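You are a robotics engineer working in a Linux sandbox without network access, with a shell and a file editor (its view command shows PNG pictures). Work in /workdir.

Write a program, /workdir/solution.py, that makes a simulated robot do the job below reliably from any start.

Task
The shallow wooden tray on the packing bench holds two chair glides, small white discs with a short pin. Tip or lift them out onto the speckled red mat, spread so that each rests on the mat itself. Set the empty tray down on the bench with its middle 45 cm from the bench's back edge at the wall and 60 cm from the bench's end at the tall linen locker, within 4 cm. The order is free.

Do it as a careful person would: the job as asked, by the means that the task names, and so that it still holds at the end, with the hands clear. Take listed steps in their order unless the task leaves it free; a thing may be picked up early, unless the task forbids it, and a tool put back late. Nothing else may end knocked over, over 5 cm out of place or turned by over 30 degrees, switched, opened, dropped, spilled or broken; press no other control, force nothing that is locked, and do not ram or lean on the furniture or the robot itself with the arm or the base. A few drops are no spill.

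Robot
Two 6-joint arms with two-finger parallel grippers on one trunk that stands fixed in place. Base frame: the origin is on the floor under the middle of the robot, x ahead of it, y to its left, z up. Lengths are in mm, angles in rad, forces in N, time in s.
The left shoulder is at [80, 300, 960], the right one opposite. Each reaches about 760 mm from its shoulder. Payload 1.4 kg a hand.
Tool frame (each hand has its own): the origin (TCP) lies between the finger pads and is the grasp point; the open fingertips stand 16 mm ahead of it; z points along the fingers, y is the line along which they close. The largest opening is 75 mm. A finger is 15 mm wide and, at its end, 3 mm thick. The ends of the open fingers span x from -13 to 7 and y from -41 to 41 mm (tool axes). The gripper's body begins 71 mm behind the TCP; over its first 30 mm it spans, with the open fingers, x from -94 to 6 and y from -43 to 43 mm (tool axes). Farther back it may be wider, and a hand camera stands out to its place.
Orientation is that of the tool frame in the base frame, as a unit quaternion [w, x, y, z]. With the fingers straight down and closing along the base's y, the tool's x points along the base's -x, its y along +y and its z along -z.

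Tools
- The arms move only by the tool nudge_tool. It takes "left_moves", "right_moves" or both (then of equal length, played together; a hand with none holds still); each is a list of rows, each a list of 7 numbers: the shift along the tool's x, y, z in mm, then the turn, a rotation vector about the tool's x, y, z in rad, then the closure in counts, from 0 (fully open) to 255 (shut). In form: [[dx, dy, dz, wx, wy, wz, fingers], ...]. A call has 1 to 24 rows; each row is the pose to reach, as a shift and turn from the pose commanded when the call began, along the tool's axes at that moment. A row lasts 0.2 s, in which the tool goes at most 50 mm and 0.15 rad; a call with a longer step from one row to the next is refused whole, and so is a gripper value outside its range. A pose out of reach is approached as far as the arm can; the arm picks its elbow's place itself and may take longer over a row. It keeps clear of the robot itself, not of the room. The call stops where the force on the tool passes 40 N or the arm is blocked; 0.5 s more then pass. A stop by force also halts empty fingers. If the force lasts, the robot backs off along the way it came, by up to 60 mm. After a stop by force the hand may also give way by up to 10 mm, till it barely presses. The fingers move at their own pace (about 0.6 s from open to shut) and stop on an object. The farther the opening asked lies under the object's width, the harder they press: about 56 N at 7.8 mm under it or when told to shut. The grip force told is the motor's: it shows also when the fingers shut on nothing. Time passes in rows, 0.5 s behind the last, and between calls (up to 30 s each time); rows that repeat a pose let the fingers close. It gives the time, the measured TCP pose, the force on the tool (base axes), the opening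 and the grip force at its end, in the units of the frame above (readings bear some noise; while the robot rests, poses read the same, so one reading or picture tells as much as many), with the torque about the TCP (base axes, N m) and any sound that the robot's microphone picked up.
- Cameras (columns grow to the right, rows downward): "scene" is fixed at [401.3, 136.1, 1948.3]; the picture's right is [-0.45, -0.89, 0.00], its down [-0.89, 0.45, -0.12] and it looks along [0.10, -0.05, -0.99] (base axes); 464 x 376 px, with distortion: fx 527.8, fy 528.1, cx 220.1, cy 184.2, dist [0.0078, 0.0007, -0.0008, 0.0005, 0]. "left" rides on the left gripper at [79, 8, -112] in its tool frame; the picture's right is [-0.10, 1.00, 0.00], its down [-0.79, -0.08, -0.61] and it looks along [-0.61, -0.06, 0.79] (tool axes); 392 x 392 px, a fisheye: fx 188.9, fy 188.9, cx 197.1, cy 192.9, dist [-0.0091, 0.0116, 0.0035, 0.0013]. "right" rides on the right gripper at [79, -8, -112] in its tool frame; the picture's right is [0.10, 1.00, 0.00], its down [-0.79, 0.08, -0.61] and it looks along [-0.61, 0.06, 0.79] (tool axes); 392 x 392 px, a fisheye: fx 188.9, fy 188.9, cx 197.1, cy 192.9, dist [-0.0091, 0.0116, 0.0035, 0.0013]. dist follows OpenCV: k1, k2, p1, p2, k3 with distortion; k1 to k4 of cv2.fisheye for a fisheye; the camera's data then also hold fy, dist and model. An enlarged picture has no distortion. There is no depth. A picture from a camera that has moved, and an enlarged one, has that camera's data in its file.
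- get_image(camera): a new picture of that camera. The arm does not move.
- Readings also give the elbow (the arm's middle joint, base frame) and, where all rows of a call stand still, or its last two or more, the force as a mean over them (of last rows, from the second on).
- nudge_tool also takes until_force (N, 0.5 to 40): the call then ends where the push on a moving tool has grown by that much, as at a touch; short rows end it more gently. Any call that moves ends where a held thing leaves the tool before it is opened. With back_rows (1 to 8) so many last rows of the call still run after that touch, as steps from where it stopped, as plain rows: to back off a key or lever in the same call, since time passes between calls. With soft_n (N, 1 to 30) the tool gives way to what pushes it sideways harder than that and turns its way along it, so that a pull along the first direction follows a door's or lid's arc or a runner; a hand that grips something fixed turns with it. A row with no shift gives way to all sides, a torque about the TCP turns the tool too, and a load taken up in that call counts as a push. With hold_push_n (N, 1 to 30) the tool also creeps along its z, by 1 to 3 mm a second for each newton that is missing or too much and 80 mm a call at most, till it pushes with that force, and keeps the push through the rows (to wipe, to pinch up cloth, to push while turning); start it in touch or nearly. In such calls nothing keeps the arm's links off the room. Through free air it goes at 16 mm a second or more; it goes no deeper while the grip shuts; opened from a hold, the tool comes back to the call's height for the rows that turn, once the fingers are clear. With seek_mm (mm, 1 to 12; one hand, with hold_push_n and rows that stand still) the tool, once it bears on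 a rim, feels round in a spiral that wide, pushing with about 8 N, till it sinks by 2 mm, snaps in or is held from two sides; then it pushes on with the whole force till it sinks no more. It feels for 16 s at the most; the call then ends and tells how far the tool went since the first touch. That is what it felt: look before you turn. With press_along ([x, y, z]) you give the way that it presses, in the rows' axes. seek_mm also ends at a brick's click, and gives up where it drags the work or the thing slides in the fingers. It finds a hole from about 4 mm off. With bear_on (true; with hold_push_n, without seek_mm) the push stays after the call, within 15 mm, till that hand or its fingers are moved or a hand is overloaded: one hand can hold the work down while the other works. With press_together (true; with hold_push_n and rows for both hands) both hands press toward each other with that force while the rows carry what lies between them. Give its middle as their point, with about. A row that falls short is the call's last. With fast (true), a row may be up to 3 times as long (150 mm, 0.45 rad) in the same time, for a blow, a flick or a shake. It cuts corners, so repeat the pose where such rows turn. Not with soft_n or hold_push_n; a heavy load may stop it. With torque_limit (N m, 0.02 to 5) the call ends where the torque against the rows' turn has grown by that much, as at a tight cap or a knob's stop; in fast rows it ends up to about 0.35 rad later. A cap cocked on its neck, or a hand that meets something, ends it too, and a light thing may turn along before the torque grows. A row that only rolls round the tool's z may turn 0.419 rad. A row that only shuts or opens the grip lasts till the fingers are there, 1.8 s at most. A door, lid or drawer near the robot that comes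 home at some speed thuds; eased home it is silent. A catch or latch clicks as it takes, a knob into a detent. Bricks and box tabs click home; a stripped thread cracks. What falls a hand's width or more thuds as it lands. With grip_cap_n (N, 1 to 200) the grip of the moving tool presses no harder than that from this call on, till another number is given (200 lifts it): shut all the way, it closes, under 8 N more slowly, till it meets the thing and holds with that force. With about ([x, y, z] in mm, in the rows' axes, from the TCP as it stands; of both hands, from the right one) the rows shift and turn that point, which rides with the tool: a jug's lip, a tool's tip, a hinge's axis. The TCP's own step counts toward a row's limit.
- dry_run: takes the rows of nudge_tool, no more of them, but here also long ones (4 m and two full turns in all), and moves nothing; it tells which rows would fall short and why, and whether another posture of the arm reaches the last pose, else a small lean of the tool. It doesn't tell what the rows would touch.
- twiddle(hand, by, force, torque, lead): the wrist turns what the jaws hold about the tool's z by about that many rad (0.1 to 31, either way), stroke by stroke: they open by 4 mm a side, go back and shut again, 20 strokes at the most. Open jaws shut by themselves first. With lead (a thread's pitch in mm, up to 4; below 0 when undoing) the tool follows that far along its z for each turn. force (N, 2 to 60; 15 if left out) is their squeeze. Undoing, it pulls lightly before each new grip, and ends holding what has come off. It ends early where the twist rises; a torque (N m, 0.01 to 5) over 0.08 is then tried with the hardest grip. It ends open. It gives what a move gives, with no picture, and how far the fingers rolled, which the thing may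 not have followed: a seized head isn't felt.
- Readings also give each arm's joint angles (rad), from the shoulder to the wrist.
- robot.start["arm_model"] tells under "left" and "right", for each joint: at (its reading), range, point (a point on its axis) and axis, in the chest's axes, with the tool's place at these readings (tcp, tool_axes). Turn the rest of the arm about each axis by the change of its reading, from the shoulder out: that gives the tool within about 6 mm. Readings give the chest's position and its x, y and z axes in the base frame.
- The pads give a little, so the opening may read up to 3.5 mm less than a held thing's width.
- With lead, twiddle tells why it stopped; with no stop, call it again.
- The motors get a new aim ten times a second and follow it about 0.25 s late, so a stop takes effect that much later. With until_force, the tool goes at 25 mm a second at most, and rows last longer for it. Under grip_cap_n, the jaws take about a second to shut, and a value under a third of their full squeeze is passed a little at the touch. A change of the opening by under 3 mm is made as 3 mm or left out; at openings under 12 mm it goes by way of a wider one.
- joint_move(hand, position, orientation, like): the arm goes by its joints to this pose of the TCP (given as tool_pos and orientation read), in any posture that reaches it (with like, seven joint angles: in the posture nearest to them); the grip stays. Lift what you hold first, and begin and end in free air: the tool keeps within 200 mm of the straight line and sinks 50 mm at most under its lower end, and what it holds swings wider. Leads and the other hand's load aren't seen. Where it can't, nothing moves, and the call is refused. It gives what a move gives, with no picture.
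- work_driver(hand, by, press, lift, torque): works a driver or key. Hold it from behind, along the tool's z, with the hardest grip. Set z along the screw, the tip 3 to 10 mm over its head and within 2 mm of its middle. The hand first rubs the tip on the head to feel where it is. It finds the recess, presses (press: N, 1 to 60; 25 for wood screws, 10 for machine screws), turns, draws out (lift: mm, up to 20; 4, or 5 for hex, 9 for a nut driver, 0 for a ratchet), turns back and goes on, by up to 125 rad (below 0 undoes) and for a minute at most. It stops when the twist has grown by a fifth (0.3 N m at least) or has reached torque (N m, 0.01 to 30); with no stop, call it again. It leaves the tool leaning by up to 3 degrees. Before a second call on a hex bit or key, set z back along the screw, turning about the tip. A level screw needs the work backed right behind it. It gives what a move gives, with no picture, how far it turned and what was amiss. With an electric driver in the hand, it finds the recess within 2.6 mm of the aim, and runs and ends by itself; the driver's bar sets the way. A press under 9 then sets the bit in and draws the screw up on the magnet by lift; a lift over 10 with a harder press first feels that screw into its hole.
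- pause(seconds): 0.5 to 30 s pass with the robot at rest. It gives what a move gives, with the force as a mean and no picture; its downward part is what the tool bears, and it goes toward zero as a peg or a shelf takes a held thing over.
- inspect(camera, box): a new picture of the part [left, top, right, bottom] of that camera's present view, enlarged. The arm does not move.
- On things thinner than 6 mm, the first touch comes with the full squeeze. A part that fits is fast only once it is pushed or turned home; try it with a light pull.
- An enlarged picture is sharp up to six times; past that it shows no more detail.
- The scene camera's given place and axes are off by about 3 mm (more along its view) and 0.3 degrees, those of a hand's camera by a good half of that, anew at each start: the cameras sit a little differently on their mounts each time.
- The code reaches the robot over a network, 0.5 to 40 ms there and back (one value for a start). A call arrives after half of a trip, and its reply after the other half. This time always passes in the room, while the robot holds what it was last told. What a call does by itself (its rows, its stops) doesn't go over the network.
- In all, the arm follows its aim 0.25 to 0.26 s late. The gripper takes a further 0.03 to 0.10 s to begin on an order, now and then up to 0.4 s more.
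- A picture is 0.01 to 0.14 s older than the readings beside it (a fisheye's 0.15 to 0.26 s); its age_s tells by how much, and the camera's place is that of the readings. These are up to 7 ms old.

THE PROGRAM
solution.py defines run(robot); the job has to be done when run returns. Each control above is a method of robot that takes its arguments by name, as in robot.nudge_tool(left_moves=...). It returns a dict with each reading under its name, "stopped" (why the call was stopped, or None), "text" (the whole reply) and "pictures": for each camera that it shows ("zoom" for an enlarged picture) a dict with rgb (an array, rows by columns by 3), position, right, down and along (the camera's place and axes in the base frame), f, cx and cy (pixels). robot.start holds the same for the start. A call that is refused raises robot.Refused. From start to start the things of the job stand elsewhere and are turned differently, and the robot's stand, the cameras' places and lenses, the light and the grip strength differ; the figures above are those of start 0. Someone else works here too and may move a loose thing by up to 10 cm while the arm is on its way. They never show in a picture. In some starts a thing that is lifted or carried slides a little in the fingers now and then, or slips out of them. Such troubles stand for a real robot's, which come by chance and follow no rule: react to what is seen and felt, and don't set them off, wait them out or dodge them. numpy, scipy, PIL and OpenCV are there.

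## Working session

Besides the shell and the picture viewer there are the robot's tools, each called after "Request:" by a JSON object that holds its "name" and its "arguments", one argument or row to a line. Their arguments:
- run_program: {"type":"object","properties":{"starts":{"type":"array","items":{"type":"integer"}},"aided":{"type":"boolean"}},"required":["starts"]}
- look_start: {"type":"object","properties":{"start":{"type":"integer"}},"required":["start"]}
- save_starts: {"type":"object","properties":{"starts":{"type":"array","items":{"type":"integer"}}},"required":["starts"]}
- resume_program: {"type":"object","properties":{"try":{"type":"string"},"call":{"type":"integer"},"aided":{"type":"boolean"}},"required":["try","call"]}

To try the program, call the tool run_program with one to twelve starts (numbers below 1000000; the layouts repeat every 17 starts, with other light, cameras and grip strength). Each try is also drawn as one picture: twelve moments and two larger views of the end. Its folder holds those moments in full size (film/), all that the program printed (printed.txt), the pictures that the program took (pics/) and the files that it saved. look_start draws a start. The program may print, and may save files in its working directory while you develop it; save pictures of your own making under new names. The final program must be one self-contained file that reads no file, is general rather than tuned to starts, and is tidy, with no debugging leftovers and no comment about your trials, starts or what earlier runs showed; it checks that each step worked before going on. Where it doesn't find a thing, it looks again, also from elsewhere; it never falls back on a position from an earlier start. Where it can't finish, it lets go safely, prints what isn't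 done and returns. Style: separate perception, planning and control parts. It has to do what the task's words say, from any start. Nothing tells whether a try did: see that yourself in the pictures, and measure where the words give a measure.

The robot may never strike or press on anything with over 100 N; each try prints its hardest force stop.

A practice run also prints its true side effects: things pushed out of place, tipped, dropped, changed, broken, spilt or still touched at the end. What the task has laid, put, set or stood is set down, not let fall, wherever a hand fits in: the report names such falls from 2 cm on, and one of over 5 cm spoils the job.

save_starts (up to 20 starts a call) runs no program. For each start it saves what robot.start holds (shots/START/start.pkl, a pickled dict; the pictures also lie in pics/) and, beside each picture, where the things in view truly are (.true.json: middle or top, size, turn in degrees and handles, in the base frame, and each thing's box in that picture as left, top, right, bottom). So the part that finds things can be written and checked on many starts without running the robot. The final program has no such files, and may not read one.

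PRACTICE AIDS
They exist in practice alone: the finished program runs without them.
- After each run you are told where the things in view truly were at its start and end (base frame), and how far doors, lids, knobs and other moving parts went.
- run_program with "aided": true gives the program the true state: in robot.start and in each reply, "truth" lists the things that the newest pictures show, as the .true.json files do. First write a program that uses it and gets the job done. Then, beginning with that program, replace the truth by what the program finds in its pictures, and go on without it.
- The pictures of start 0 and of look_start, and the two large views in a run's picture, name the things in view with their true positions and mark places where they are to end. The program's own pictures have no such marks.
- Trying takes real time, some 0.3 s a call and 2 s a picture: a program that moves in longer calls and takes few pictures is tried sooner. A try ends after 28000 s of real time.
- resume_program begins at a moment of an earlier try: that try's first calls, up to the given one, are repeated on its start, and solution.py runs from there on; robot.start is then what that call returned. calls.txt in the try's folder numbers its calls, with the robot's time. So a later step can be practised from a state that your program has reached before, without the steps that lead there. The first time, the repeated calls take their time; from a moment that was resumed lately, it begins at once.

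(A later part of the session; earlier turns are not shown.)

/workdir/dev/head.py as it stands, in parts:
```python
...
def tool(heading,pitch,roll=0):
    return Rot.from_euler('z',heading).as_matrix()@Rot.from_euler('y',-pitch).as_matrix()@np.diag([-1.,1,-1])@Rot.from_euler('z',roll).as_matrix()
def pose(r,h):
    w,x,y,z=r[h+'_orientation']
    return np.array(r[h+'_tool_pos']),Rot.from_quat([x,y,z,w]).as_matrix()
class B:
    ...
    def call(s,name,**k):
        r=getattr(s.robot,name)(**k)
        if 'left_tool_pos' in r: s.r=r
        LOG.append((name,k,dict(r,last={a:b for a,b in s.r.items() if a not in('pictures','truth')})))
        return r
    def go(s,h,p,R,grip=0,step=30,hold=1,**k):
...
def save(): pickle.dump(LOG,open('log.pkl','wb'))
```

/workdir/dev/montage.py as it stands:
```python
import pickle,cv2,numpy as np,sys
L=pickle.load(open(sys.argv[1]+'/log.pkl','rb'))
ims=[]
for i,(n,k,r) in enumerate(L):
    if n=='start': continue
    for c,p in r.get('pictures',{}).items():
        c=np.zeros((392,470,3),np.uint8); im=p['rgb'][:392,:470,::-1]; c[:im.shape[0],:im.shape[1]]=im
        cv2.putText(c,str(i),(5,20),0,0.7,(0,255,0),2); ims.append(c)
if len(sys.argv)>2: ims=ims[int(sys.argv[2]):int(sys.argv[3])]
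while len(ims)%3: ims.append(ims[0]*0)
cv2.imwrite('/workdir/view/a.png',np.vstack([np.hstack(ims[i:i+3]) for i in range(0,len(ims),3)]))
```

View /workdir/view/a.png

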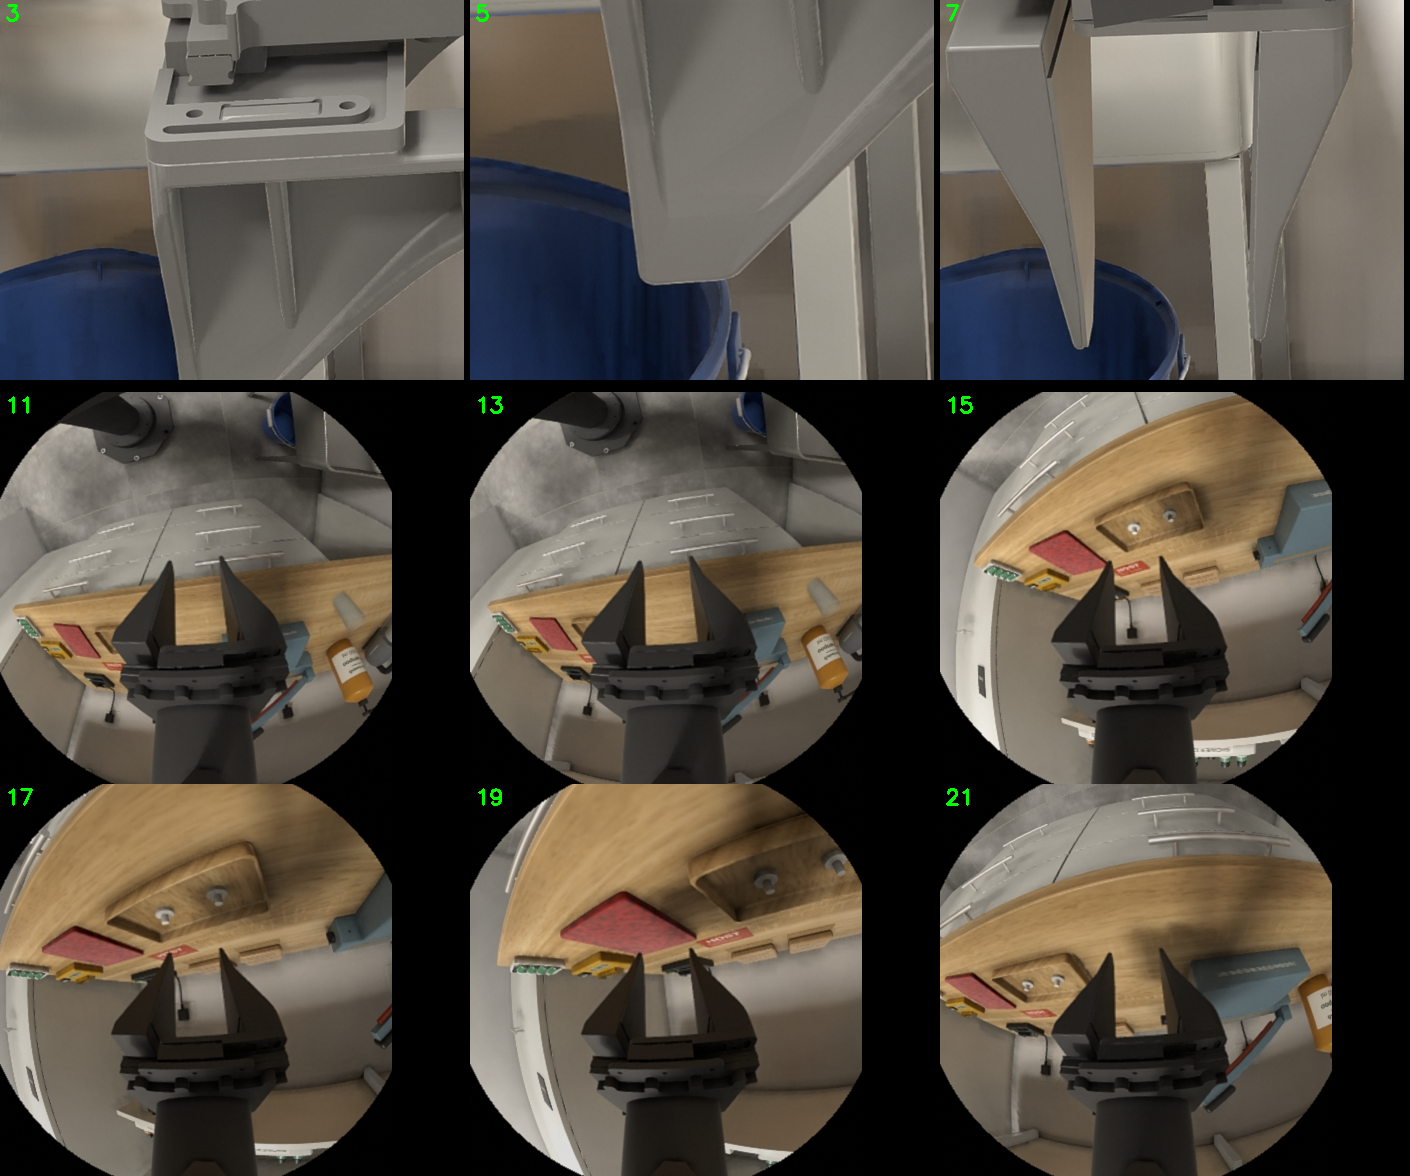

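```bash
cd /workdir/dev; cat > cam.py <<'EOF'
import numpy as np, cv2
from scipy.spatial.transform import Rotation as Rot
from scipy.optimize import least_squares
def project(pic,P,pos=None,R=None):
    pos=pic['position'] if pos is None else pos
    R=np.array([pic['right'],pic['down'],pic['along']]).T if R is None else R
    v=(np.asarray(P,float)-pos)@R
    x,y,z=v[...,0],v[...,1],v[...,2]
    m=pic.get('model')
    if m=='fisheye':
        r=np.hypot(x,y)+1e-9; t=np.arctan2(r,z); k=pic['dist']
        s=t*(1+k[0]*t**2+k[1]*t**4+k[2]*t**6+k[3]*t**8)/r
        a,b=x*s,y*s
    else:
        a,b=x/z,y/z
        if m=='radial':
            k1,k2,p1,p2,k3=pic['dist']; r2=a*a+b*b; g=1+k1*r2+k2*r2**2+k3*r2**3
            a,b=a*g+2*p1*a*b+p2*(r2+2*a*a),b*g+p1*(r2+2*b*b)+2*p2*a*b
    return np.stack([pic['cx']+pic['f']*a,pic['cy']+pic.get('fy',pic['f'])*b],-1)
def corners(t):
    s=np.array(t['size'])/2; c=np.array([[i,j,k] for i in(-1,1) for j in(-1,1) for k in(-1,1)])*s
    return Rot.from_euler('z',t['yaw'],degrees=True).apply(c)+t['centre']
def fit_boxes(pic,things):
    T=[t for t in things if 'box' in t and 'size' in t and 'centre' in t and not t.get('tilt')]
    R0=np.array([pic['right'],pic['down'],pic['along']]).T
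    def f(x):
        R=Rot.from_rotvec(x[:3]).as_matrix()@R0; out=[]
        for t in T:
            u=project(pic,corners(t),pic['position']+x[3:],R)
            b=np.array(t['box']); e=np.r_[u.min(0),u.max(0)]-b
            out+=list(e*((b>-20)&(b<410)))
        return np.r_[out,x[3:]*0.01]
    r=least_squares(f,np.zeros(6),loss='soft_l1',x_scale=[.01]*3+[3]*3)
    return r.x,np.median(abs(r.fun)),len(T),r.fun
EOF
python3 -c "
import pickle,json
from cam import *
np.set_printoptions(precision=1,suppress=True,linewidth=200)
L=pickle.load(open('../runs/004_start10/log.pkl','rb'))
print(L[15][2]['truth'][:3])
for run in ['004_start10','003_start9']:
  L=pickle.load(open(f'../runs/{run}/log.pkl','rb'))
  for i,(n,k,r) in enumerate(L):
    if n=='get_image' and k['camera']!='scene':
        pic=r['pictures'][k['camera']]
        x,e,n,fun=fit_boxes(pic,r['truth']); print(i,np.degrees(x[:3]),x[3:],round(e,2),n)
for s in range(17):
    d=pickle.load(open(f'../shots/{s}/start.pkl','rb'))
    for c in ['scene','left','right']:
        x,e,n,fun=fit_boxes(d['pictures'][c],json.load(open(f'../shots/{s}/pics/000_{c}.true.json'))['things']); print(s,c,np.degrees(x[:3]),x[3:],round(e,2),n,end=' | ')
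    print()
"
```

```text
[{'name': 'chair glide', 'centre': [650.0, 117.0, 871.0], 'size': [20.0, 20.0, 15.0], 'yaw': 90.0, 'tilt': 0, 'foot_top_z': [864.0, 879.0]}, {'name': 'scouring pad', 'centre': [662.0, -95.0, 865.0], 'size': [150.0, 100.0, 9.0], 'yaw': 173.0, 'tilt': 0, 'foot_top_z': [860.0, 869.0]}, {'name': 'chair glide', 'centre': [650.0, 57.0, 871.0], 'size': [20.0, 20.0, 15.0], 'yaw': 90.0, 'tilt': 0, 'foot_top_z': [864.0, 879.0]}]
11 [0. 0. 0.] [0. 0. 0.] 0.0 0
13 [0. 0. 0.] [0. 0. 0.] 0.0 0
15 [0. 0. 0.] [0. 0. 0.] 0.0 0
17 [0. 0. 0.] [0. 0. 0.] 0.0 0
19 [0. 0. 0.] [0. 0. 0.] 0.0 0
21 [0. 0. 0.] [0. 0. 0.] 0.0 0
5 [0. 0. 0.] [0. 0. 0.] 0.0 0
7 [0. 0. 0.] [0. 0. 0.] 0.0 0
11 [0. 0. 0.] [0. 0. 0.] 0.0 0
0 scene [-1.3  0.3  0.6] [ 3.7 22.8  9.2] 1.23 8 | 0 left [-2.5 -4.  -3.2] [-12.9  21.9 -13. ] 1.23 8 | 0 right [-0.3  1.7 -2.5] [7.4 5.1 8.7] 0.65 6 | 
1 scene [-2.6  1.6 -0.9] [23.1 51.  39.6] 1.08 7 | 1 left [ 3.8 -0.2 -0.3] [-26.5 -25.2   8.9] 0.53 5 | 1 right [-6.2  5.3 -4.6] [-28.9  37.9  57.8] 0.71 6 | 
2 scene [-4.  -2.2 -1. ] [-79.8  40.5  68.3] 2.34 8 | 2 left [-0.2 -3.3  0.2] [-12.9   3.6 -13.7] 1.48 8 | 2 right [-0.7 -3.3 -1.3] [-6.2  4.3 -2. ] 0.67 6 | 
3 scene [ 0.8 -3.3 -0.3] [-61.1 -13.3   8.1] 0.41 8 | 3 left [-1.7 -0.1 -1. ] [-5.8 14.4 -6.7] 0.96 8 | 3 right [1.1 4.4 0. ] [ 8.4  0.9 16.7] 0.47 6 | 
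4 scene [-3.2 -7.9 -1.1] [-131.3   59.4  -27.5] 1.45 8 | 4 left [-1.4  1.3 -0.1] [-6.3  6.7  4.9] 0.66 8 | 4 right [3.4 7.4 5.5] [  2.6 -44.9  39.4] 1.7 6 | 
5 scene [-2.9 -5.6 -0.7] [-103.3   41.    -4.1] 1.3 8 | 5 left [-2.2 -2.1 -0. ] [-13.5  10.6 -12.3] 1.11 8 | 5 right [ 0.2  0.4 -0.7] [-10.3   0.6   7.7] 0.77 6 | 
6 scene [-1.8 -2.9 -0.3] [-56.5  15.   22.2] 1.02 7 | 6 left [0.1 0.8 2.9] [-34.7   5.9  45.6] 0.7 4 | 6 right [-10.6   8.5 -16.6] [-121.6  115.   149.4] 1.95 6 | 
7 scene [-3.2 -0.9 -0.9] [-36.1   3.7  75.1] 0.75 6 | 7 left [0.7 1.2 2.6] [-23.1   2.2  30.8] 0.6 4 | 7 right [-12.7  14.3 -17.4] [-117.1  124.7  190.3] 1.94 6 | 
8 scene [-3.9 -7.1 -1.4] [-123.7   66.1  -22.6] 1.81 7 | 8 left [-3.2  0.7  4.9] [-6.7  6.1  0.5] 0.78 8 | 8 right [0.2 6.3 5. ] [ 23.1 -27.7  10.6] 1.33 6 | 
9 scene [ 1.  -4.6  1.3] [-96.9 -26.5 -21.1] 0.91 6 | 9 left [-0.   0.7 -0.6] [-16.4   8.5  10.7] 0.75 4 | 9 right [ -6.   16.6 -12.3] [-45.4  49.9 159.4] 1.89 6 | 
10 scene [-6.4 -0.5 -0.5] [ -56.3 -137.6  210.4] 1.66 8 | 10 left [-0.5 -0.4 -3.1] [-7.1  8.3 -6.1] 1.0 7 | 10 right [0.8 3.9 0.8] [-14.4 -27.2  39.8] 1.3 6 | 
11 scene [ 1.9  1.6 -0.4] [27.   3.3 42.8] 0.69 7 | 11 left [-0.2 -1.1  0.1] [-20.8   0.8  19.6] 0.55 5 | 11 right [-11.   12.8 -13. ] [-57.  103.4 149.2] 1.03 5 | 
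12 scene [-0.2 -3.3 -0.2] [-60.2  14.  -15. ] 1.33 7 | 12 left [-1.1  0.1  1.1] [-11.5  10.6  28.6] 0.74 4 | 12 right [-1.3  2.6 -2.7] [-53.7   8.6  58.5] 0.78 5 | 
13 scene [-1.9 -6.3 -0.7] [-113.3   22.7   -0.1] 1.13 6 | 13 left [ 1.3 -4.3 -0.3] [-12.1  -5.1  -8.6] 0.52 3 | 13 right [-1.6  4.  -9.9] [-34.6  12.9  50.1] 0.89 5 | 
14 scene [ 15.  -38.5   2.4] [-702.7 -286.2 -151.9] 2.1 8 | 14 left [ 1.4 -4.9  1.3] [-18.3 -13.4 -16.2] 1.63 6 | 14 right [-0.4  3.8  3.1] [ 13.1 -46.5  11.5] 1.61 7 | 
15 scene [-5.  -4.  -0.2] [-64.8  29.2  93.4] 0.96 7 | 15 left [2.8 1.2 1.8] [-30.5 -22.5  26.5] 1.64 5 | 15 right [0.5 7.6 4.8] [ 10.4 -34.6  33.1] 1.43 7 | 
16 scene [ 2.4 -0.7  0.1] [ -8.2 -44.7  25.3] 0.35 8 | 16 left [-0.7 -4.2  4.5] [-10.5  -1.5  -8.9] 0.83 8 | 16 right [-1.2 -3.4 -1.2] [-9.1  3.2  2.8] 0.5 6 | 
```

```bash
cd /workdir/dev; cat >> cam.py <<'EOF'
def ortho(pic,z,x0,x1,y0,y1,mm,pos=None,R=None):
    X,Y=np.meshgrid(np.arange(x1,x0,-mm),np.arange(y1,y0,-mm),indexing='ij')
    P=np.stack([X,Y,np.full_like(X,z,dtype=float)],-1)
    u=project(pic,P,pos,R).astype(np.float32)
    return cv2.remap(pic['rgb'],u[...,0],u[...,1],cv2.INTER_CUBIC)
def rect(t,z):
    s=np.array(t['size'])/2; c=np.array([[1,1,0],[1,-1,0],[-1,-1,0],[-1,1,0]])*s
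    p=Rot.from_euler('z',t['yaw'],degrees=True).apply(c)+t['centre']; p[:,2]=z; return p
EOF
python3 -c "
import pickle,json
from cam import *
ims=[]
for run,idx in [('004_start10',[11,15,17,19,21]),('003_start9',[5])]:
  L=pickle.load(open(f'../runs/{run}/log.pkl','rb'))
  for i in idx:
    r=L[i][2]; pic=list(r['pictures'].values())[0]
    im=ortho(pic,864,400,1100,-400,500,1.5)[:,:,::-1].copy()
    f=lambda p:np.stack([(500-p[...,1])/1.5,(1100-p[...,0])/1.5],-1)
    for t in r['truth']:
        if 'size' in t and 'centre' in t: cv2.polylines(im,[np.round(f(rect(t,0))).astype(np.int32)],True,(0,255,0),1)
        if 'top' in t:
            x,y,_=t['top']; cv2.polylines(im,[np.round(f(np.array([[x-100,600],[x-100,y-470],[x+430,y-470],[x+430,600]]))).astype(np.int32)],False,(255,255,0),1)
    ims.append(im)
cv2.imwrite('../view/a.png',np.vstack([np.hstack(ims[i:i+2]) for i in range(0,6,2)]))
"
```

```text
(no output)
```

View /workdir/view/a.png

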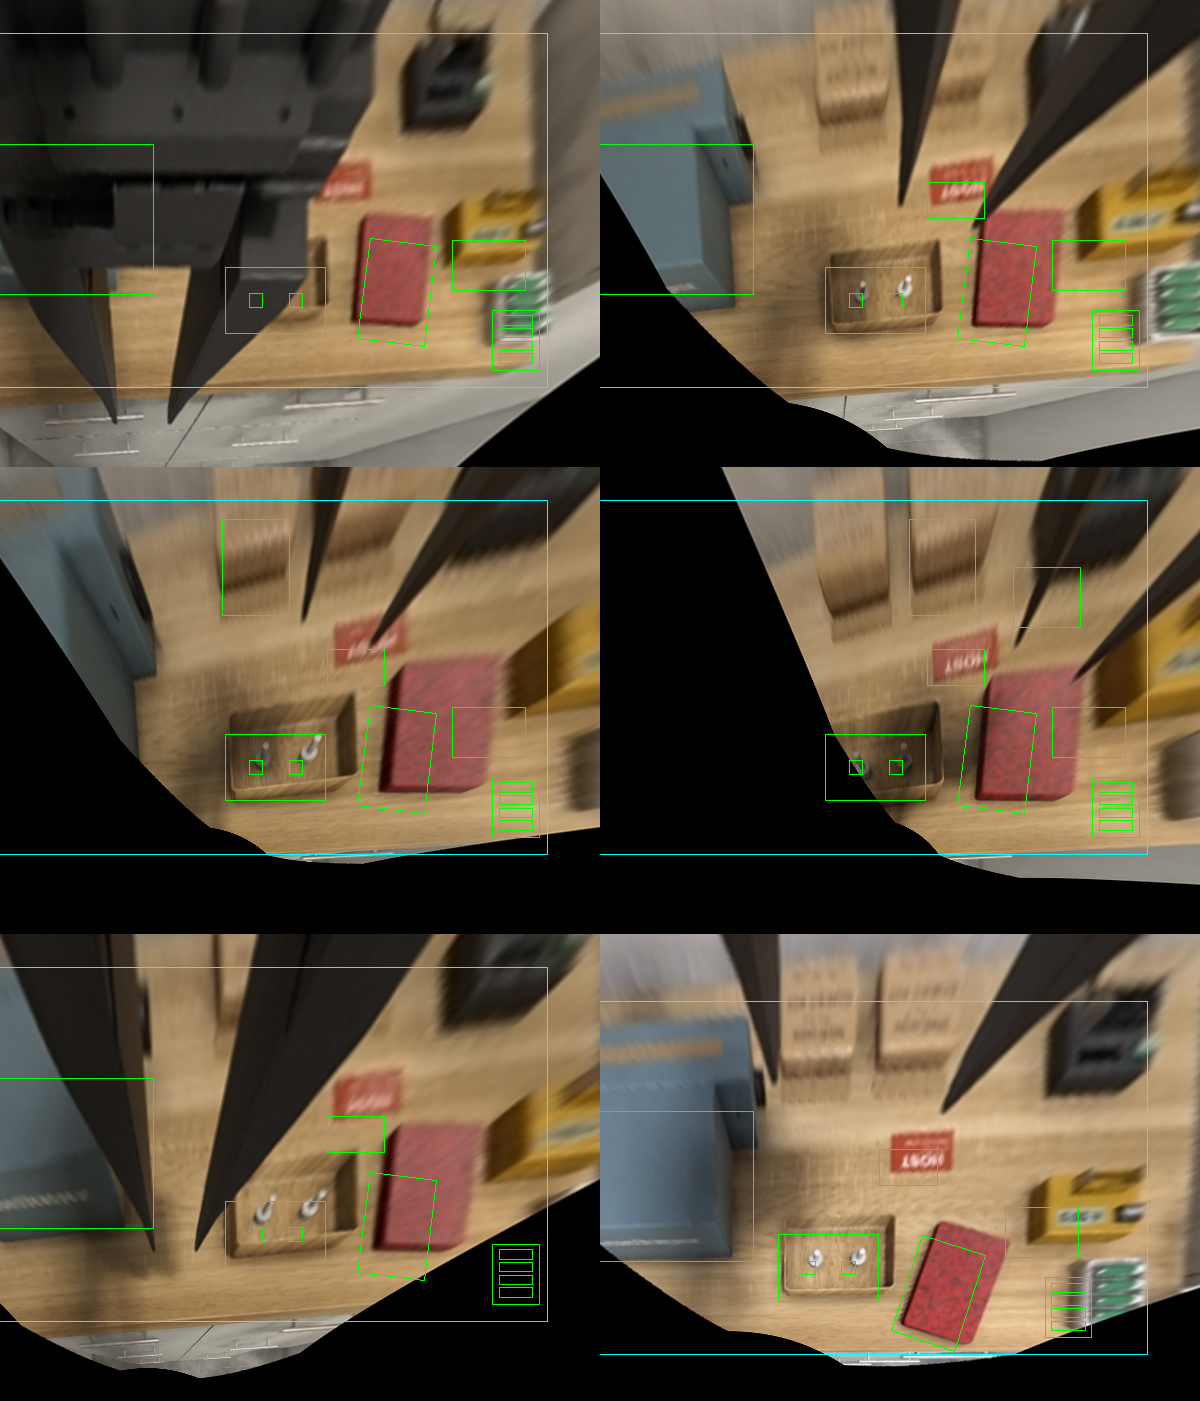

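```bash
cd /workdir/dev; cat > calib_study.py <<'EOF'
import pickle,sys
from cam import *
from scipy.ndimage import map_coordinates,gaussian_filter
np.set_printoptions(precision=1,suppress=True,linewidth=200)
def feats(rgb):
    f=cv2.GaussianBlur(rgb.astype(np.float32),(0,0),0.7); s=f.sum(2)+30
    return {'wood':(f[...,0]-f[...,2])/s,'red':(f[...,0]-f[...,1])/s*1.2}
def seg(a,b,n,inward):
    t=np.linspace(0,1,n)[:,None]; P=a+(b-a)*t
    return P,np.tile((b-a)/np.linalg.norm(b-a),(n,1)),np.tile(inward,(n,1))
def model(truth,cam,bench):
    E=[]
    x,y,z=bench; A=np.array
    if cam[0]>x-100: E.append(('wood',*seg(A([x-100,y-460,z]),A([x-100,y+500,z]),60,A([1,0,0]))))
    else: E.append(('wood',*seg(A([x-100,y-460,z-30]),A([x-100,y+500,z-30]),60,A([1,0,0]))))
    E.append(('wood',*seg(A([x+430,y-460,z]),A([x+430,y+100,z]),30,A([-1,0,0]))))
    E.append(('wood',*seg(A([x-90,y-470,z]),A([x+420,y-470,z]),30,A([0,1,0]))))
    for t in truth:
        if t['name'] in('scouring pad',"host's key card"):
            c=rect(t,0); mid=A(t['centre'])
            for i in range(4):
                a,b=c[i].copy(),c[(i+1)%4].copy(); inw=mid-(a+b)/2; inw[2]=0; inw/=np.linalg.norm(inw)
                a[2]=b[2]=t['foot_top_z'][0] if (cam-a)[:2]@inw[:2]<0 else t['foot_top_z'][1]
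                E.append(('red',*seg(a+.12*(b-a),b+.12*(a-b),12 if 'pad' in t['name'] else 5,inw)))
    return E
def fit(pic,truth,bench,x0=np.zeros(6),draw=False):
    F=feats(pic['rgb']); R0=np.array([pic['right'],pic['down'],pic['along']]).T
    pr=lambda P,x:project(pic,P,pic['position']+x[3:],Rot.from_rotvec(x[:3]).as_matrix()@R0)
    x=x0.copy(); dark=cv2.dilate((pic['rgb'].max(2)<45).astype(np.uint8),np.ones((3,3)))
    for rng in [22,16,12,8,5,3,3,2]:
        PP=[];UU=[];NN=[]
        for k,P,T,I in model(truth,pic['position']+x[3:],bench):
            u=pr(P,x); t=pr(P+T,x)-u; n=np.stack([-t[:,1],t[:,0]],1); n/=np.linalg.norm(n,axis=1)[:,None]
            n*=np.sign(((pr(P+I,x)-u)*n).sum(1))[:,None]
            s=np.arange(-rng-1,rng+1.1,.25); S=u[:,None]+s[None,:,None]*n[:,None]
            v=map_coordinates(F[k],[S[...,1],S[...,0]],order=1,cval=np.nan); g=np.nan_to_num(v[:,8:]-v[:,:-8],nan=0)
            dk=map_coordinates(dark,[S[...,1],S[...,0]],order=0,cval=1)[:,4:-4]; g[dk>0]=0
            j=g.argmax(1); ok=(g.max(1)>0.05)&(j>0)&(j<g.shape[1]-1)
            PP.append(P[ok]);UU.append((u+s[4:-4][j][:,None]*n)[ok]);NN.append(n[ok])
        P,U,N=map(np.vstack,(PP,UU,NN))
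        r=least_squares(lambda x:np.r_[((pr(P,x)-U)*N).sum(1),x[3:]*rng/100],x,loss='cauchy',f_scale=rng/4,x_scale=[.01]*3+[3]*3); x=r.x
    im=None
    if draw:
        im=cv2.resize(pic['rgb'][:,:,::-1],None,fx=1.25,fy=1.25)
        for p in pr(P,x): cv2.circle(im,tuple(np.round((p+.5)*1.25-.5).astype(int)),1,(0,255,0),-1)
    return x,np.median(abs(r.fun)),len(P),im
if __name__=='__main__':
  ims=[]
  for run in sys.argv[1:]:
    L=pickle.load(open(f'{run}/log.pkl','rb')); print(run); last={}
    for i,(n,k,r) in enumerate(L):
        for t in r.get('truth',[]):
            if 'top' in t: bench=t['top']
        if n=='get_image':
            h=k['camera']; pic=r['pictures'][h]
            x,e,n,im=fit(pic,r['truth'],bench,last.get(h,np.zeros(6)),draw=True)
            if e<0.5 and n>60: last[h]=x
            if h=='scene': print(i,h,np.degrees(x[:3]),x[3:],round(e,2),n); continue
            ims.append(im)
            w,a,b,c=r['last'][h+'_orientation']; Rt=Rot.from_quat([a,b,c,w]).as_matrix(); p=np.array(r['last'][h+'_tool_pos'])
            dtcp=x[3:]+Rot.from_rotvec(x[:3]).apply(p-pic['position'])-(p-pic['position'])
            print(i,h,p,np.array(r['last'][h+'_joint angles']),'rot base',np.degrees(x[:3]),'tool',np.degrees(Rt.T@x[:3]),'dTCP',dtcp,'tool',Rt.T@dtcp,round(e,2),n)
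  ims=ims[:12]
  while len(ims)%3: ims.append(ims[0]*0)
  cv2.imwrite('/workdir/view/a.png',np.vstack([np.hstack(ims[i:i+3]) for i in range(0,len(ims),3)]))
EOF
python3 calib_study.py ../runs/004_start10
```

```text
../runs/004_start10
11 left [ 397.2  298.3 1010.2] [0.  0.4 0.  1.2 1.5 1.6 0. ] rot base [ 0.5  2.1 -3.3] tool [-0.5  2.1  3.3] dTCP [-11.5  18.3  22.6] tool [ 11.4  18.4 -22.6] 0.36 124
13 left [ 406.   285.8 1021.1] [0.  0.4 0.  1.1 1.5 1.6 0. ] rot base [ 0.7  2.  -3.3] tool [-0.5  2.1  3.3] dTCP [-11.5  18.8  19.1] tool [ 11.   18.5 -19.7] 0.44 125
15 left [ 546.2   99.3 1000.9] [0.4 0.6 0.  1.  0.9 1.6 0.1] rot base [ 1.8  0.1 -3.7] tool [0.8 0.8 4. ] dTCP [-2.3 15.4 -4.6] tool [ 8.5 13.8 -0.6] 0.22 114
17 left [622.8  96.6 945.3] [ 0.3  0.8  0.   1.   0.5  1.6 -0. ] rot base [ 1.9 -0.  -3.6] tool [1.3 0.6 3.8] dTCP [-0.9  9.  -8.3] tool [8.7 8.1 3.1] 0.23 84
19 left [621.5 -35.9 933.2] [ 0.5  1.2  0.   0.3  0.8  1.6 -0. ] rot base [ 3.  -0.6 -2.2] tool [-0.4  1.   3.6] dTCP [-2.3 12.2 -8.8] tool [12.1  9.3 -0.1] 0.18 78
21 left [557.4 247.1 931.6] [0.1 0.7 0.  1.1 0.9 1.6 0.1] rot base [ 0.9  1.1 -4.2] tool [0.9 1.2 4.2] dTCP [-2.6 11.6 -3.8] tool [ 4.  11.6  2.3] 0.27 104
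```

View /workdir/view/a.png

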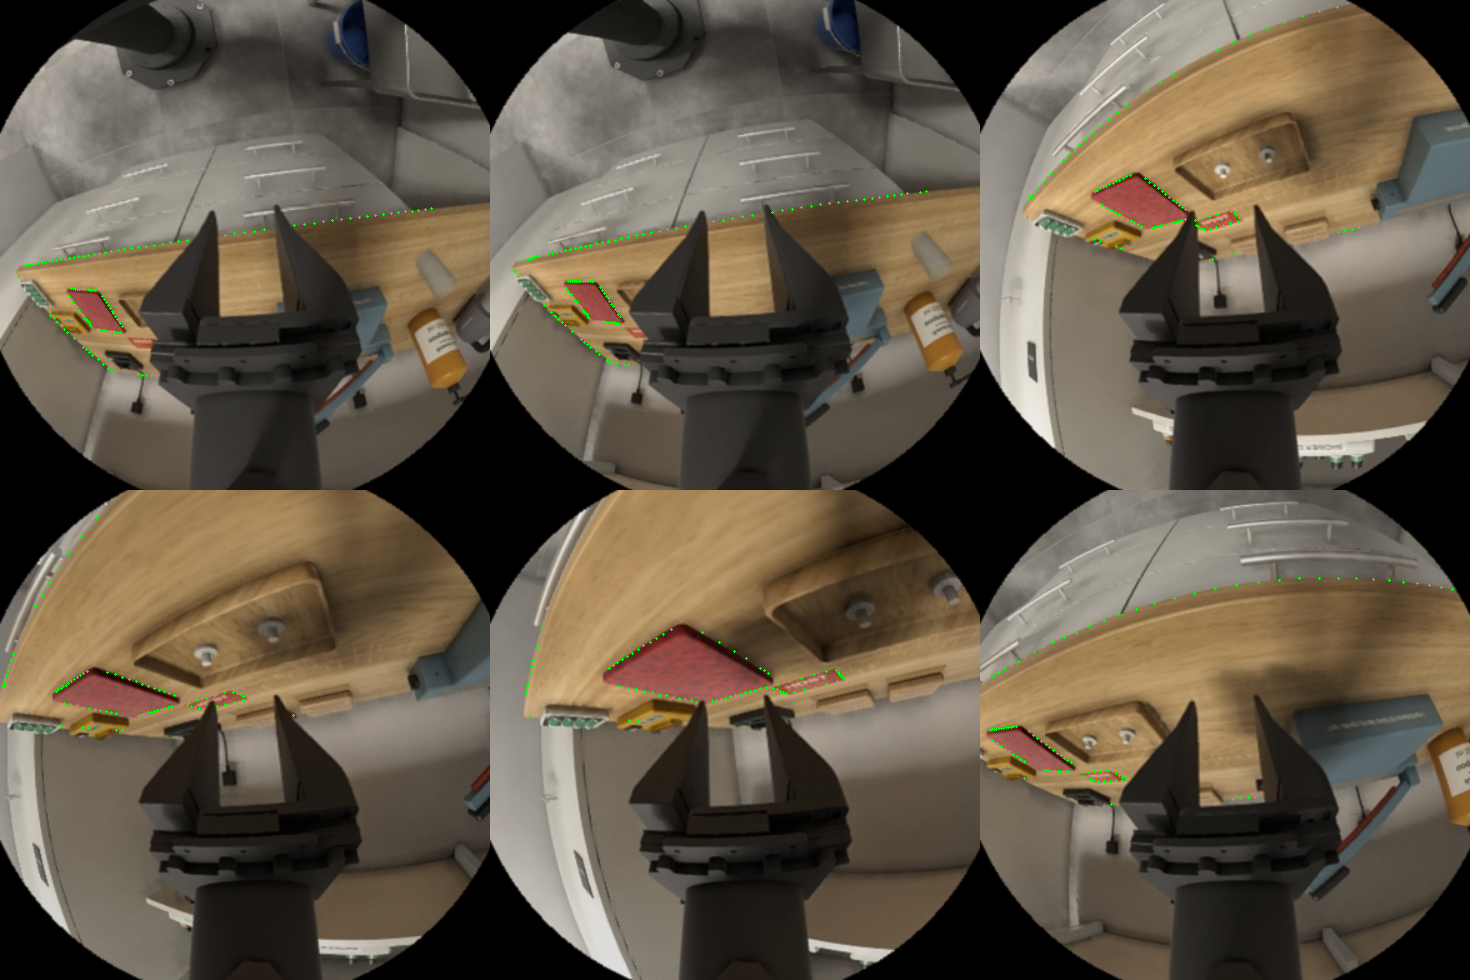

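```bash
cd /workdir; cat dev/head.py > solution.py; cat >> solution.py <<'EOF'
def run(robot):
    b=B(robot)
    T=robot.start['truth']
    g=sorted([np.array(t['centre']) for t in T if t['name']=='chair glide'],key=lambda p:-p[1])
    p,R=pose(b.r,'left')
    b.go('left',[400,300,980],tool(0,0.2),195)
    G=g[0]; hd=np.arctan2(G[1]-300,G[0]-60)
    b.go('left',[520,150,1080],tool(-0.3,np.radians(30)),0)
    b.call('get_image',camera='left')
    R=tool(hd,np.radians(42))
    b.go('left',G+[0,0,70],R,195)
    b.call('get_image',camera='left')
    b.go('left',G+[0,0,42],R,195)
    b.call('get_image',camera='left')
    def shot(): b.call('inspect',camera='left',box=[150,110,240,200])
    shot()
    p0,R0=pose(b.r,'left')
    fw=np.array([np.cos(hd),np.sin(hd),0]); lat=np.array([-np.sin(hd),np.cos(hd),0]); up=np.array([0,0,1.]); M=np.array([fw,lat,up])
    cum=np.zeros(3)
    for ax in (lat,fw,up):
        for s in [2]*5+[-2]*8+[2]*3:
            d=R0.T@(ax*s); cum+=ax*s
            r=b.call('nudge_tool',left_moves=[[*map(float,d),0,0,0,195]]*2)
            p,Rn=pose(r,'left'); print('cmd',M@cum,'read',M@(p-p0),np.degrees(Rot.from_matrix(Rn@R0.T).as_rotvec()),r['left_wrist_force'],r['left_width'])
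            if round(float(abs(cum).sum()))%4==2: shot()
    save()
EOF
```

```text
(no output)
```

Request:
{"name": "run_program", "arguments": {
  "starts": [10],
  "aided": true
}}

```text
start 10: the program ran to its end; ended at 52 s after 68 calls; force stops 0; side effects: none; picture: runs/005_start10/film.png
truly, at the start (base frame, mm): chair glide middle [650.0, 117.0, 871.0], turned 90.0 degrees; scouring pad middle [662.0, -95.0, 865.0], turned 173.0 degrees; chair glide middle [650.0, 57.0, 871.0], turned 90.0 degrees; capsule dish middle [650.0, 87.0, 869.0], turned 90.0 degrees; packing bench top [620.0, 150.0, 860.0], turned -90.0 degrees; rechargeable battery middle [563.0, -273.0, 871.0], turned -90.0 degrees; rechargeable battery middle [582.0, -273.0, 871.0], turned -90.0 degrees; battery tray middle [590.0, -273.0, 867.0], turned -90.0 degrees; rechargeable battery middle [601.0, -273.0, 871.0], turned -90.0 degrees; rechargeable battery middle [620.0, -273.0, 871.0], turned -90.0 degrees; battery test key middle [685.0, -268.0, 880.0], slid to -0.0 (shut 0.0, open 2.0); battery tester middle [703.0, -233.0, 874.0], turned -90.0 degrees; tablet drawer middle [705.0, 370.0, 727.0], slid to 0.0 (shut 0.0, open 330.0); refill beaker middle [610.0, 600.0, 900.0], turned -90.0 degrees; bag sealer middle [772.0, 420.0, 902.0], turned -90.0 degrees; soap drawer middle [705.0, -90.0, 727.0], slid to -0.0 (shut 0.0, open 330.0)
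truly, at the end (base frame, mm): chair glide middle [650.0, 117.0, 871.0], turned 90.0 degrees; scouring pad middle [662.0, -95.0, 865.0], turned 173.0 degrees; chair glide middle [650.0, 57.0, 871.0], turned 90.0 degrees; capsule dish middle [650.0, 87.0, 869.0], turned 90.0 degrees; packing bench top [620.0, 150.0, 860.0], turned -90.0 degrees; rechargeable battery middle [563.0, -273.0, 871.0], turned -90.0 degrees; rechargeable battery middle [582.0, -273.0, 871.0], turned -90.0 degrees; battery tray middle [590.0, -273.0, 867.0], turned -90.0 degrees; rechargeable battery middle [601.0, -273.0, 871.0], turned -90.0 degrees; host's key card middle [800.0, -33.0, 861.0], turned 90.0 degrees; rechargeable battery middle [620.0, -273.0, 871.0], turned -90.0 degrees; seal time dial middle [850.0, 264.0, 886.0], turned to 0.0 degrees (shut 0.0, open 200.0); soap drawer middle [705.0, -90.0, 727.0], slid to -0.0 (shut 0.0, open 330.0); battery test key middle [685.0, -268.0, 880.0], slid to -0.0 (shut 0.0, open 2.0); tablet drawer middle [705.0, 370.0, 727.0], slid to 0.0 (shut 0.0, open 330.0); battery tester middle [703.0, -233.0, 874.0], turned -90.0 degrees
truly, parts that move: battery test key slides from 0 (shut) to 2 (open) mm: -0 at the start, -0 to -0 on the way, -0 at the end; tablet drawer slides from 0 (shut) to 330 (open) mm: 0 at the start, 0 to 0 on the way, 0 at the end; soap drawer slides from 0 (shut) to 330 (open) mm: -0 at the start, -0 to -0 on the way, -0 at the end; seal time dial turns from 0 (shut) to 200 (open) degrees: 0 at the start, 0 to 0 on the way, 0 at the end
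-0.4 -0.1] [-6.7, 1.2, -1.4] 17.6
cmd [ 4. -0.  0.] read [4.8 0.3 6.7] [-0.7 -0.9 -0.1] [-9.3, 2.4, -1.5] 17.6
cmd [ 6. -0.  0.] read [6.3 0.8 4.9] [-0.7 -0.8 -0.1] [-8.8, 1.2, -1.6] 17.6
cmd [ 8. -0.  0.] read [8.8 0.9 5.2] [-0.7 -0.8 -0.1] [-8.4, 1.5, -0.8] 17.6
cmd [10. -0.  0.] read [11.2  1.   5.3] [-0.7 -0.8 -0.1] [-8.8, 2.4, -2.4] 17.6
cmd [ 8. -0.  0.] read [10.2  0.9  2.8] [-0.5 -0.4 -0.1] [3.8, -1.3, 0.6] 17.6
cmd [ 6. -0.  0.] read [  4.8   0.7 -11.4] [-0.   1.2 -0.1] [6.7, -3.8, -0.1] 17.6
cmd [ 4. -0.  0.] read [  3.6   0.4 -10.5] [-0.   1.1 -0.1] [7.7, -3.0, -0.1] 17.6
cmd [ 2. -0.  0.] read [  2.4   0.6 -11.1] [-0.   1.1 -0.1] [8.8, -2.4, 1.2] 17.6
cmd [-0. -0.  0.] read [  0.1   0.3 -10.8] [-0.   1.1 -0.1] [7.6, -3.3, 0.4] 17.6
cmd [-2. -0.  0.] read [ -2.7   0.5 -11. ] [-0.   1.1 -0.1] [8.2, -2.3, 0.1] 17.6
cmd [-4. -0.  0.] read [-4.5  0.3 -9.6] [-0.   1.1 -0.1] [9.1, -2.3, 0.2] 17.6
cmd [-6. -0.  0.] read [ -6.9   0.5 -10.3] [-0.   1.2 -0.1] [8.3, -2.4, 1.1] 17.6
cmd [-4. -0.  0.] read [-5.8  0.3 -8.1] [-0.2  0.8 -0.1] [-2.3, 0.2, -2.1] 17.6
cmd [-2. -0.  0.] read [-2.3  0.4 -0.3] [-0.5 -0.1 -0.1] [-5.1, 1.3, -1.4] 17.6
cmd [-0. -0.  0.] read [-0.3  0.5  4.9] [-0.6 -0.5 -0.1] [-7.3, 1.5, -1.2] 17.6
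cmd [-0. -0.  2.] read [1.2 0.4 8.4] [-0.7 -0.8 -0.1] [-8.4, 1.5, -1.7] 17.6
cmd [-0. -0.  4.] read [1.6 0.4 8.5] [-0.7 -0.8 -0.1] [-8.2, 2.4, -2.2] 17.6
cmd [-0. -0.  6.] read [1.8 0.5 9.6] [-0.6 -0.7 -0.1] [-8.4, 3.2, -0.5] 17.6
cmd [-0. -0.  8.] read [ 1.1  0.3 10.7] [-0.5 -0.4 -0.1] [-14.9, 4.1, -2.8] 17.6
cmd [-0. -0. 10.] read [ 1.9  0.5 14.5] [-0.7 -0.8 -0.1] [-8.5, 2.3, -1.3] 17.6
cmd [-0. -0.  8.] read [ 2.1  0.4 14.1] [-0.6 -0.7 -0.1] [0.6, -0.2, 1.5] 17.6
cmd [-0. -0.  6.] read [ 1.5  0.3 13.5] [-0.6 -0.7 -0.1] [-4.1, 1.2, -0.1] 17.6
cmd [-0. -0.  4.] read [ 1.9  0.3 12.1] [-0.6 -0.7 -0.1] [1.6, -0.8, 1.7] 17.6
cmd [-0. -0.  2.] read [-0.3  0.6  2.8] [-0.3  0.2 -0. ] [2.1, -0.9, 1.3] 17.6
cmd [-0. -0.  0.] read [-0.2  0.6  2.7] [-0.4  0.  -0. ] [-1.6, -0.1, 0.8] 17.6
cmd [-0. -0. -2.] read [1.2 0.7 2. ] [-0.5 -0.3 -0.1] [-1.8, 0.5, -0.4] 17.6
cmd [-0. -0. -4.] read [ 1.2  0.8 -1.2] [-0.5 -0.2 -0.1] [1.3, -1.1, 1.4] 17.6
cmd [-0. -0. -6.] read [ 1.2  0.8 -2.8] [-0.5 -0.2 -0.1] [2.5, -0.9, 1.8] 17.6
cmd [-0. -0. -4.] read [ 1.1  0.8 -2.8] [-0.5 -0.2 -0.1] [2.3, -2.3, 1.2] 17.6
cmd [-0. -0. -2.] read [ 1.1  0.9 -2.7] [-0.5 -0.2 -0.1] [-1.7, 0.4, -0.4] 17.6
cmd [-0. -0.  0.] read [ 0.3  0.6 -2.7] [-0.5  0.  -0.1] [-5.4, 1.4, -1.8] 17.6
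```

```bash
cd /workdir; head -24 runs/005_start10/printed.txt; python3 dev/montage.py runs/005_start10 0 9
```

```text
go left [400. 300. 980.] err [-0.1  0.3 -6.4] [ 0.2  0.9 -0.1] F [-0.6, -0.3, -1.3] w 17.8 
go left [ 520.  150. 1080.] err [1.  4.  9.3] [-1.  -1.9  0.7] F [-2.6, 2.0, -1.9] w 74.9 
go left [650. 117. 941.] err [-7.5 -0.6 -0.8] [ 0.5  0.8 -0.2] F [-1.0, 0.8, -0.3] w 17.6 
go left [650. 117. 913.] err [-1.8 -1.  -4.9] [ 0.6  0.5 -0.1] F [4.0, -2.1, 1.7] w 17.6 
cmd [0. 2. 0.] read [0.1 1.9 0.1] [ 0.1 -0.   0.1] [-2.6, 0.0, 0.6] 17.6
cmd [0. 4. 0.] read [-0.1  3.8 -0.4] [ 0.1 -0.   0.1] [-3.8, 1.4, -0.8] 17.6
cmd [-0.  6.  0.] read [ 0.1  5.8 -0.2] [ 0.2 -0.   0.2] [-5.2, 0.8, -2.4] 17.6
cmd [0. 8. 0.] read [-0.   8.3 -0.2] [ 0.2 -0.   0.2] [-3.1, 0.4, -1.2] 17.6
cmd [ 0. 10.  0.] read [ 0.2  8.9 -0.1] [ 0.1 -0.   0.1] [-6.0, 0.8, -1.7] 17.6
cmd [0. 8. 0.] read [0.2 8.5 0.1] [ 0.  -0.2  0.1] [1.0, 0.0, 0.6] 17.6
cmd [0. 6. 0.] read [ 0.3  7.6 -0.1] [ 0.1 -0.   0. ] [-3.7, 1.7, -0.6] 17.6
cmd [0. 4. 0.] read [ 0.3  6.5 -0.6] [-0.1  0.  -0. ] [3.7, -1.2, 1.5] 17.6
cmd [0. 2. 0.] read [ 0.1  5.3 -0.7] [-0.1 -0.  -0.2] [1.9, 0.8, 0.3] 17.6
cmd [ 0. -0.  0.] read [ 0.2  4.7 -0.8] [-0.2  0.  -0.1] [0.9, 0.4, 0.6] 17.6
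cmd [ 0. -2.  0.] read [ 0.4  2.1 -0.5] [-0.2 -0.  -0.1] [8.6, -2.9, 0.6] 17.6
cmd [ 0. -4.  0.] read [ 0.3 -1.1 -0.7] [-0.4  0.1 -0.3] [0.6, 0.1, -0.1] 17.6
cmd [ 0. -6.  0.] read [ 0.3 -2.7 -0.8] [-0.4  0.  -0.3] [2.2, -0.7, 0.3] 17.6
cmd [ 0. -4.  0.] read [ 0.4 -2.3 -1.7] [-0.4  0.1 -0.3] [2.5, -0.8, 1.0] 17.6
cmd [ 0. -2.  0.] read [-0.3 -1.4 -3.5] [-0.3  0.2 -0.1] [4.5, -1.3, 0.7] 17.6
cmd [ 0. -0.  0.] read [-0.5  0.4 -4.7] [-0.3  0.3 -0.1] [8.6, -2.3, 1.1] 17.6
cmd [ 2. -0.  0.] read [2.1 0.3 1.7] [-0.5 -0.4 -0.1] [-6.7, 1.2, -1.4] 17.6
cmd [ 4. -0.  0.] read [4.8 0.3 6.7] [-0.7 -0.9 -0.1] [-9.3, 2.4, -1.5] 17.6
cmd [ 6. -0.  0.] read [6.3 0.8 4.9] [-0.7 -0.8 -0.1] [-8.8, 1.2, -1.6] 17.6
cmd [ 8. -0.  0.] read [8.8 0.9 5.2] [-0.7 -0.8 -0.1] [-8.4, 1.5, -0.8] 17.6
```

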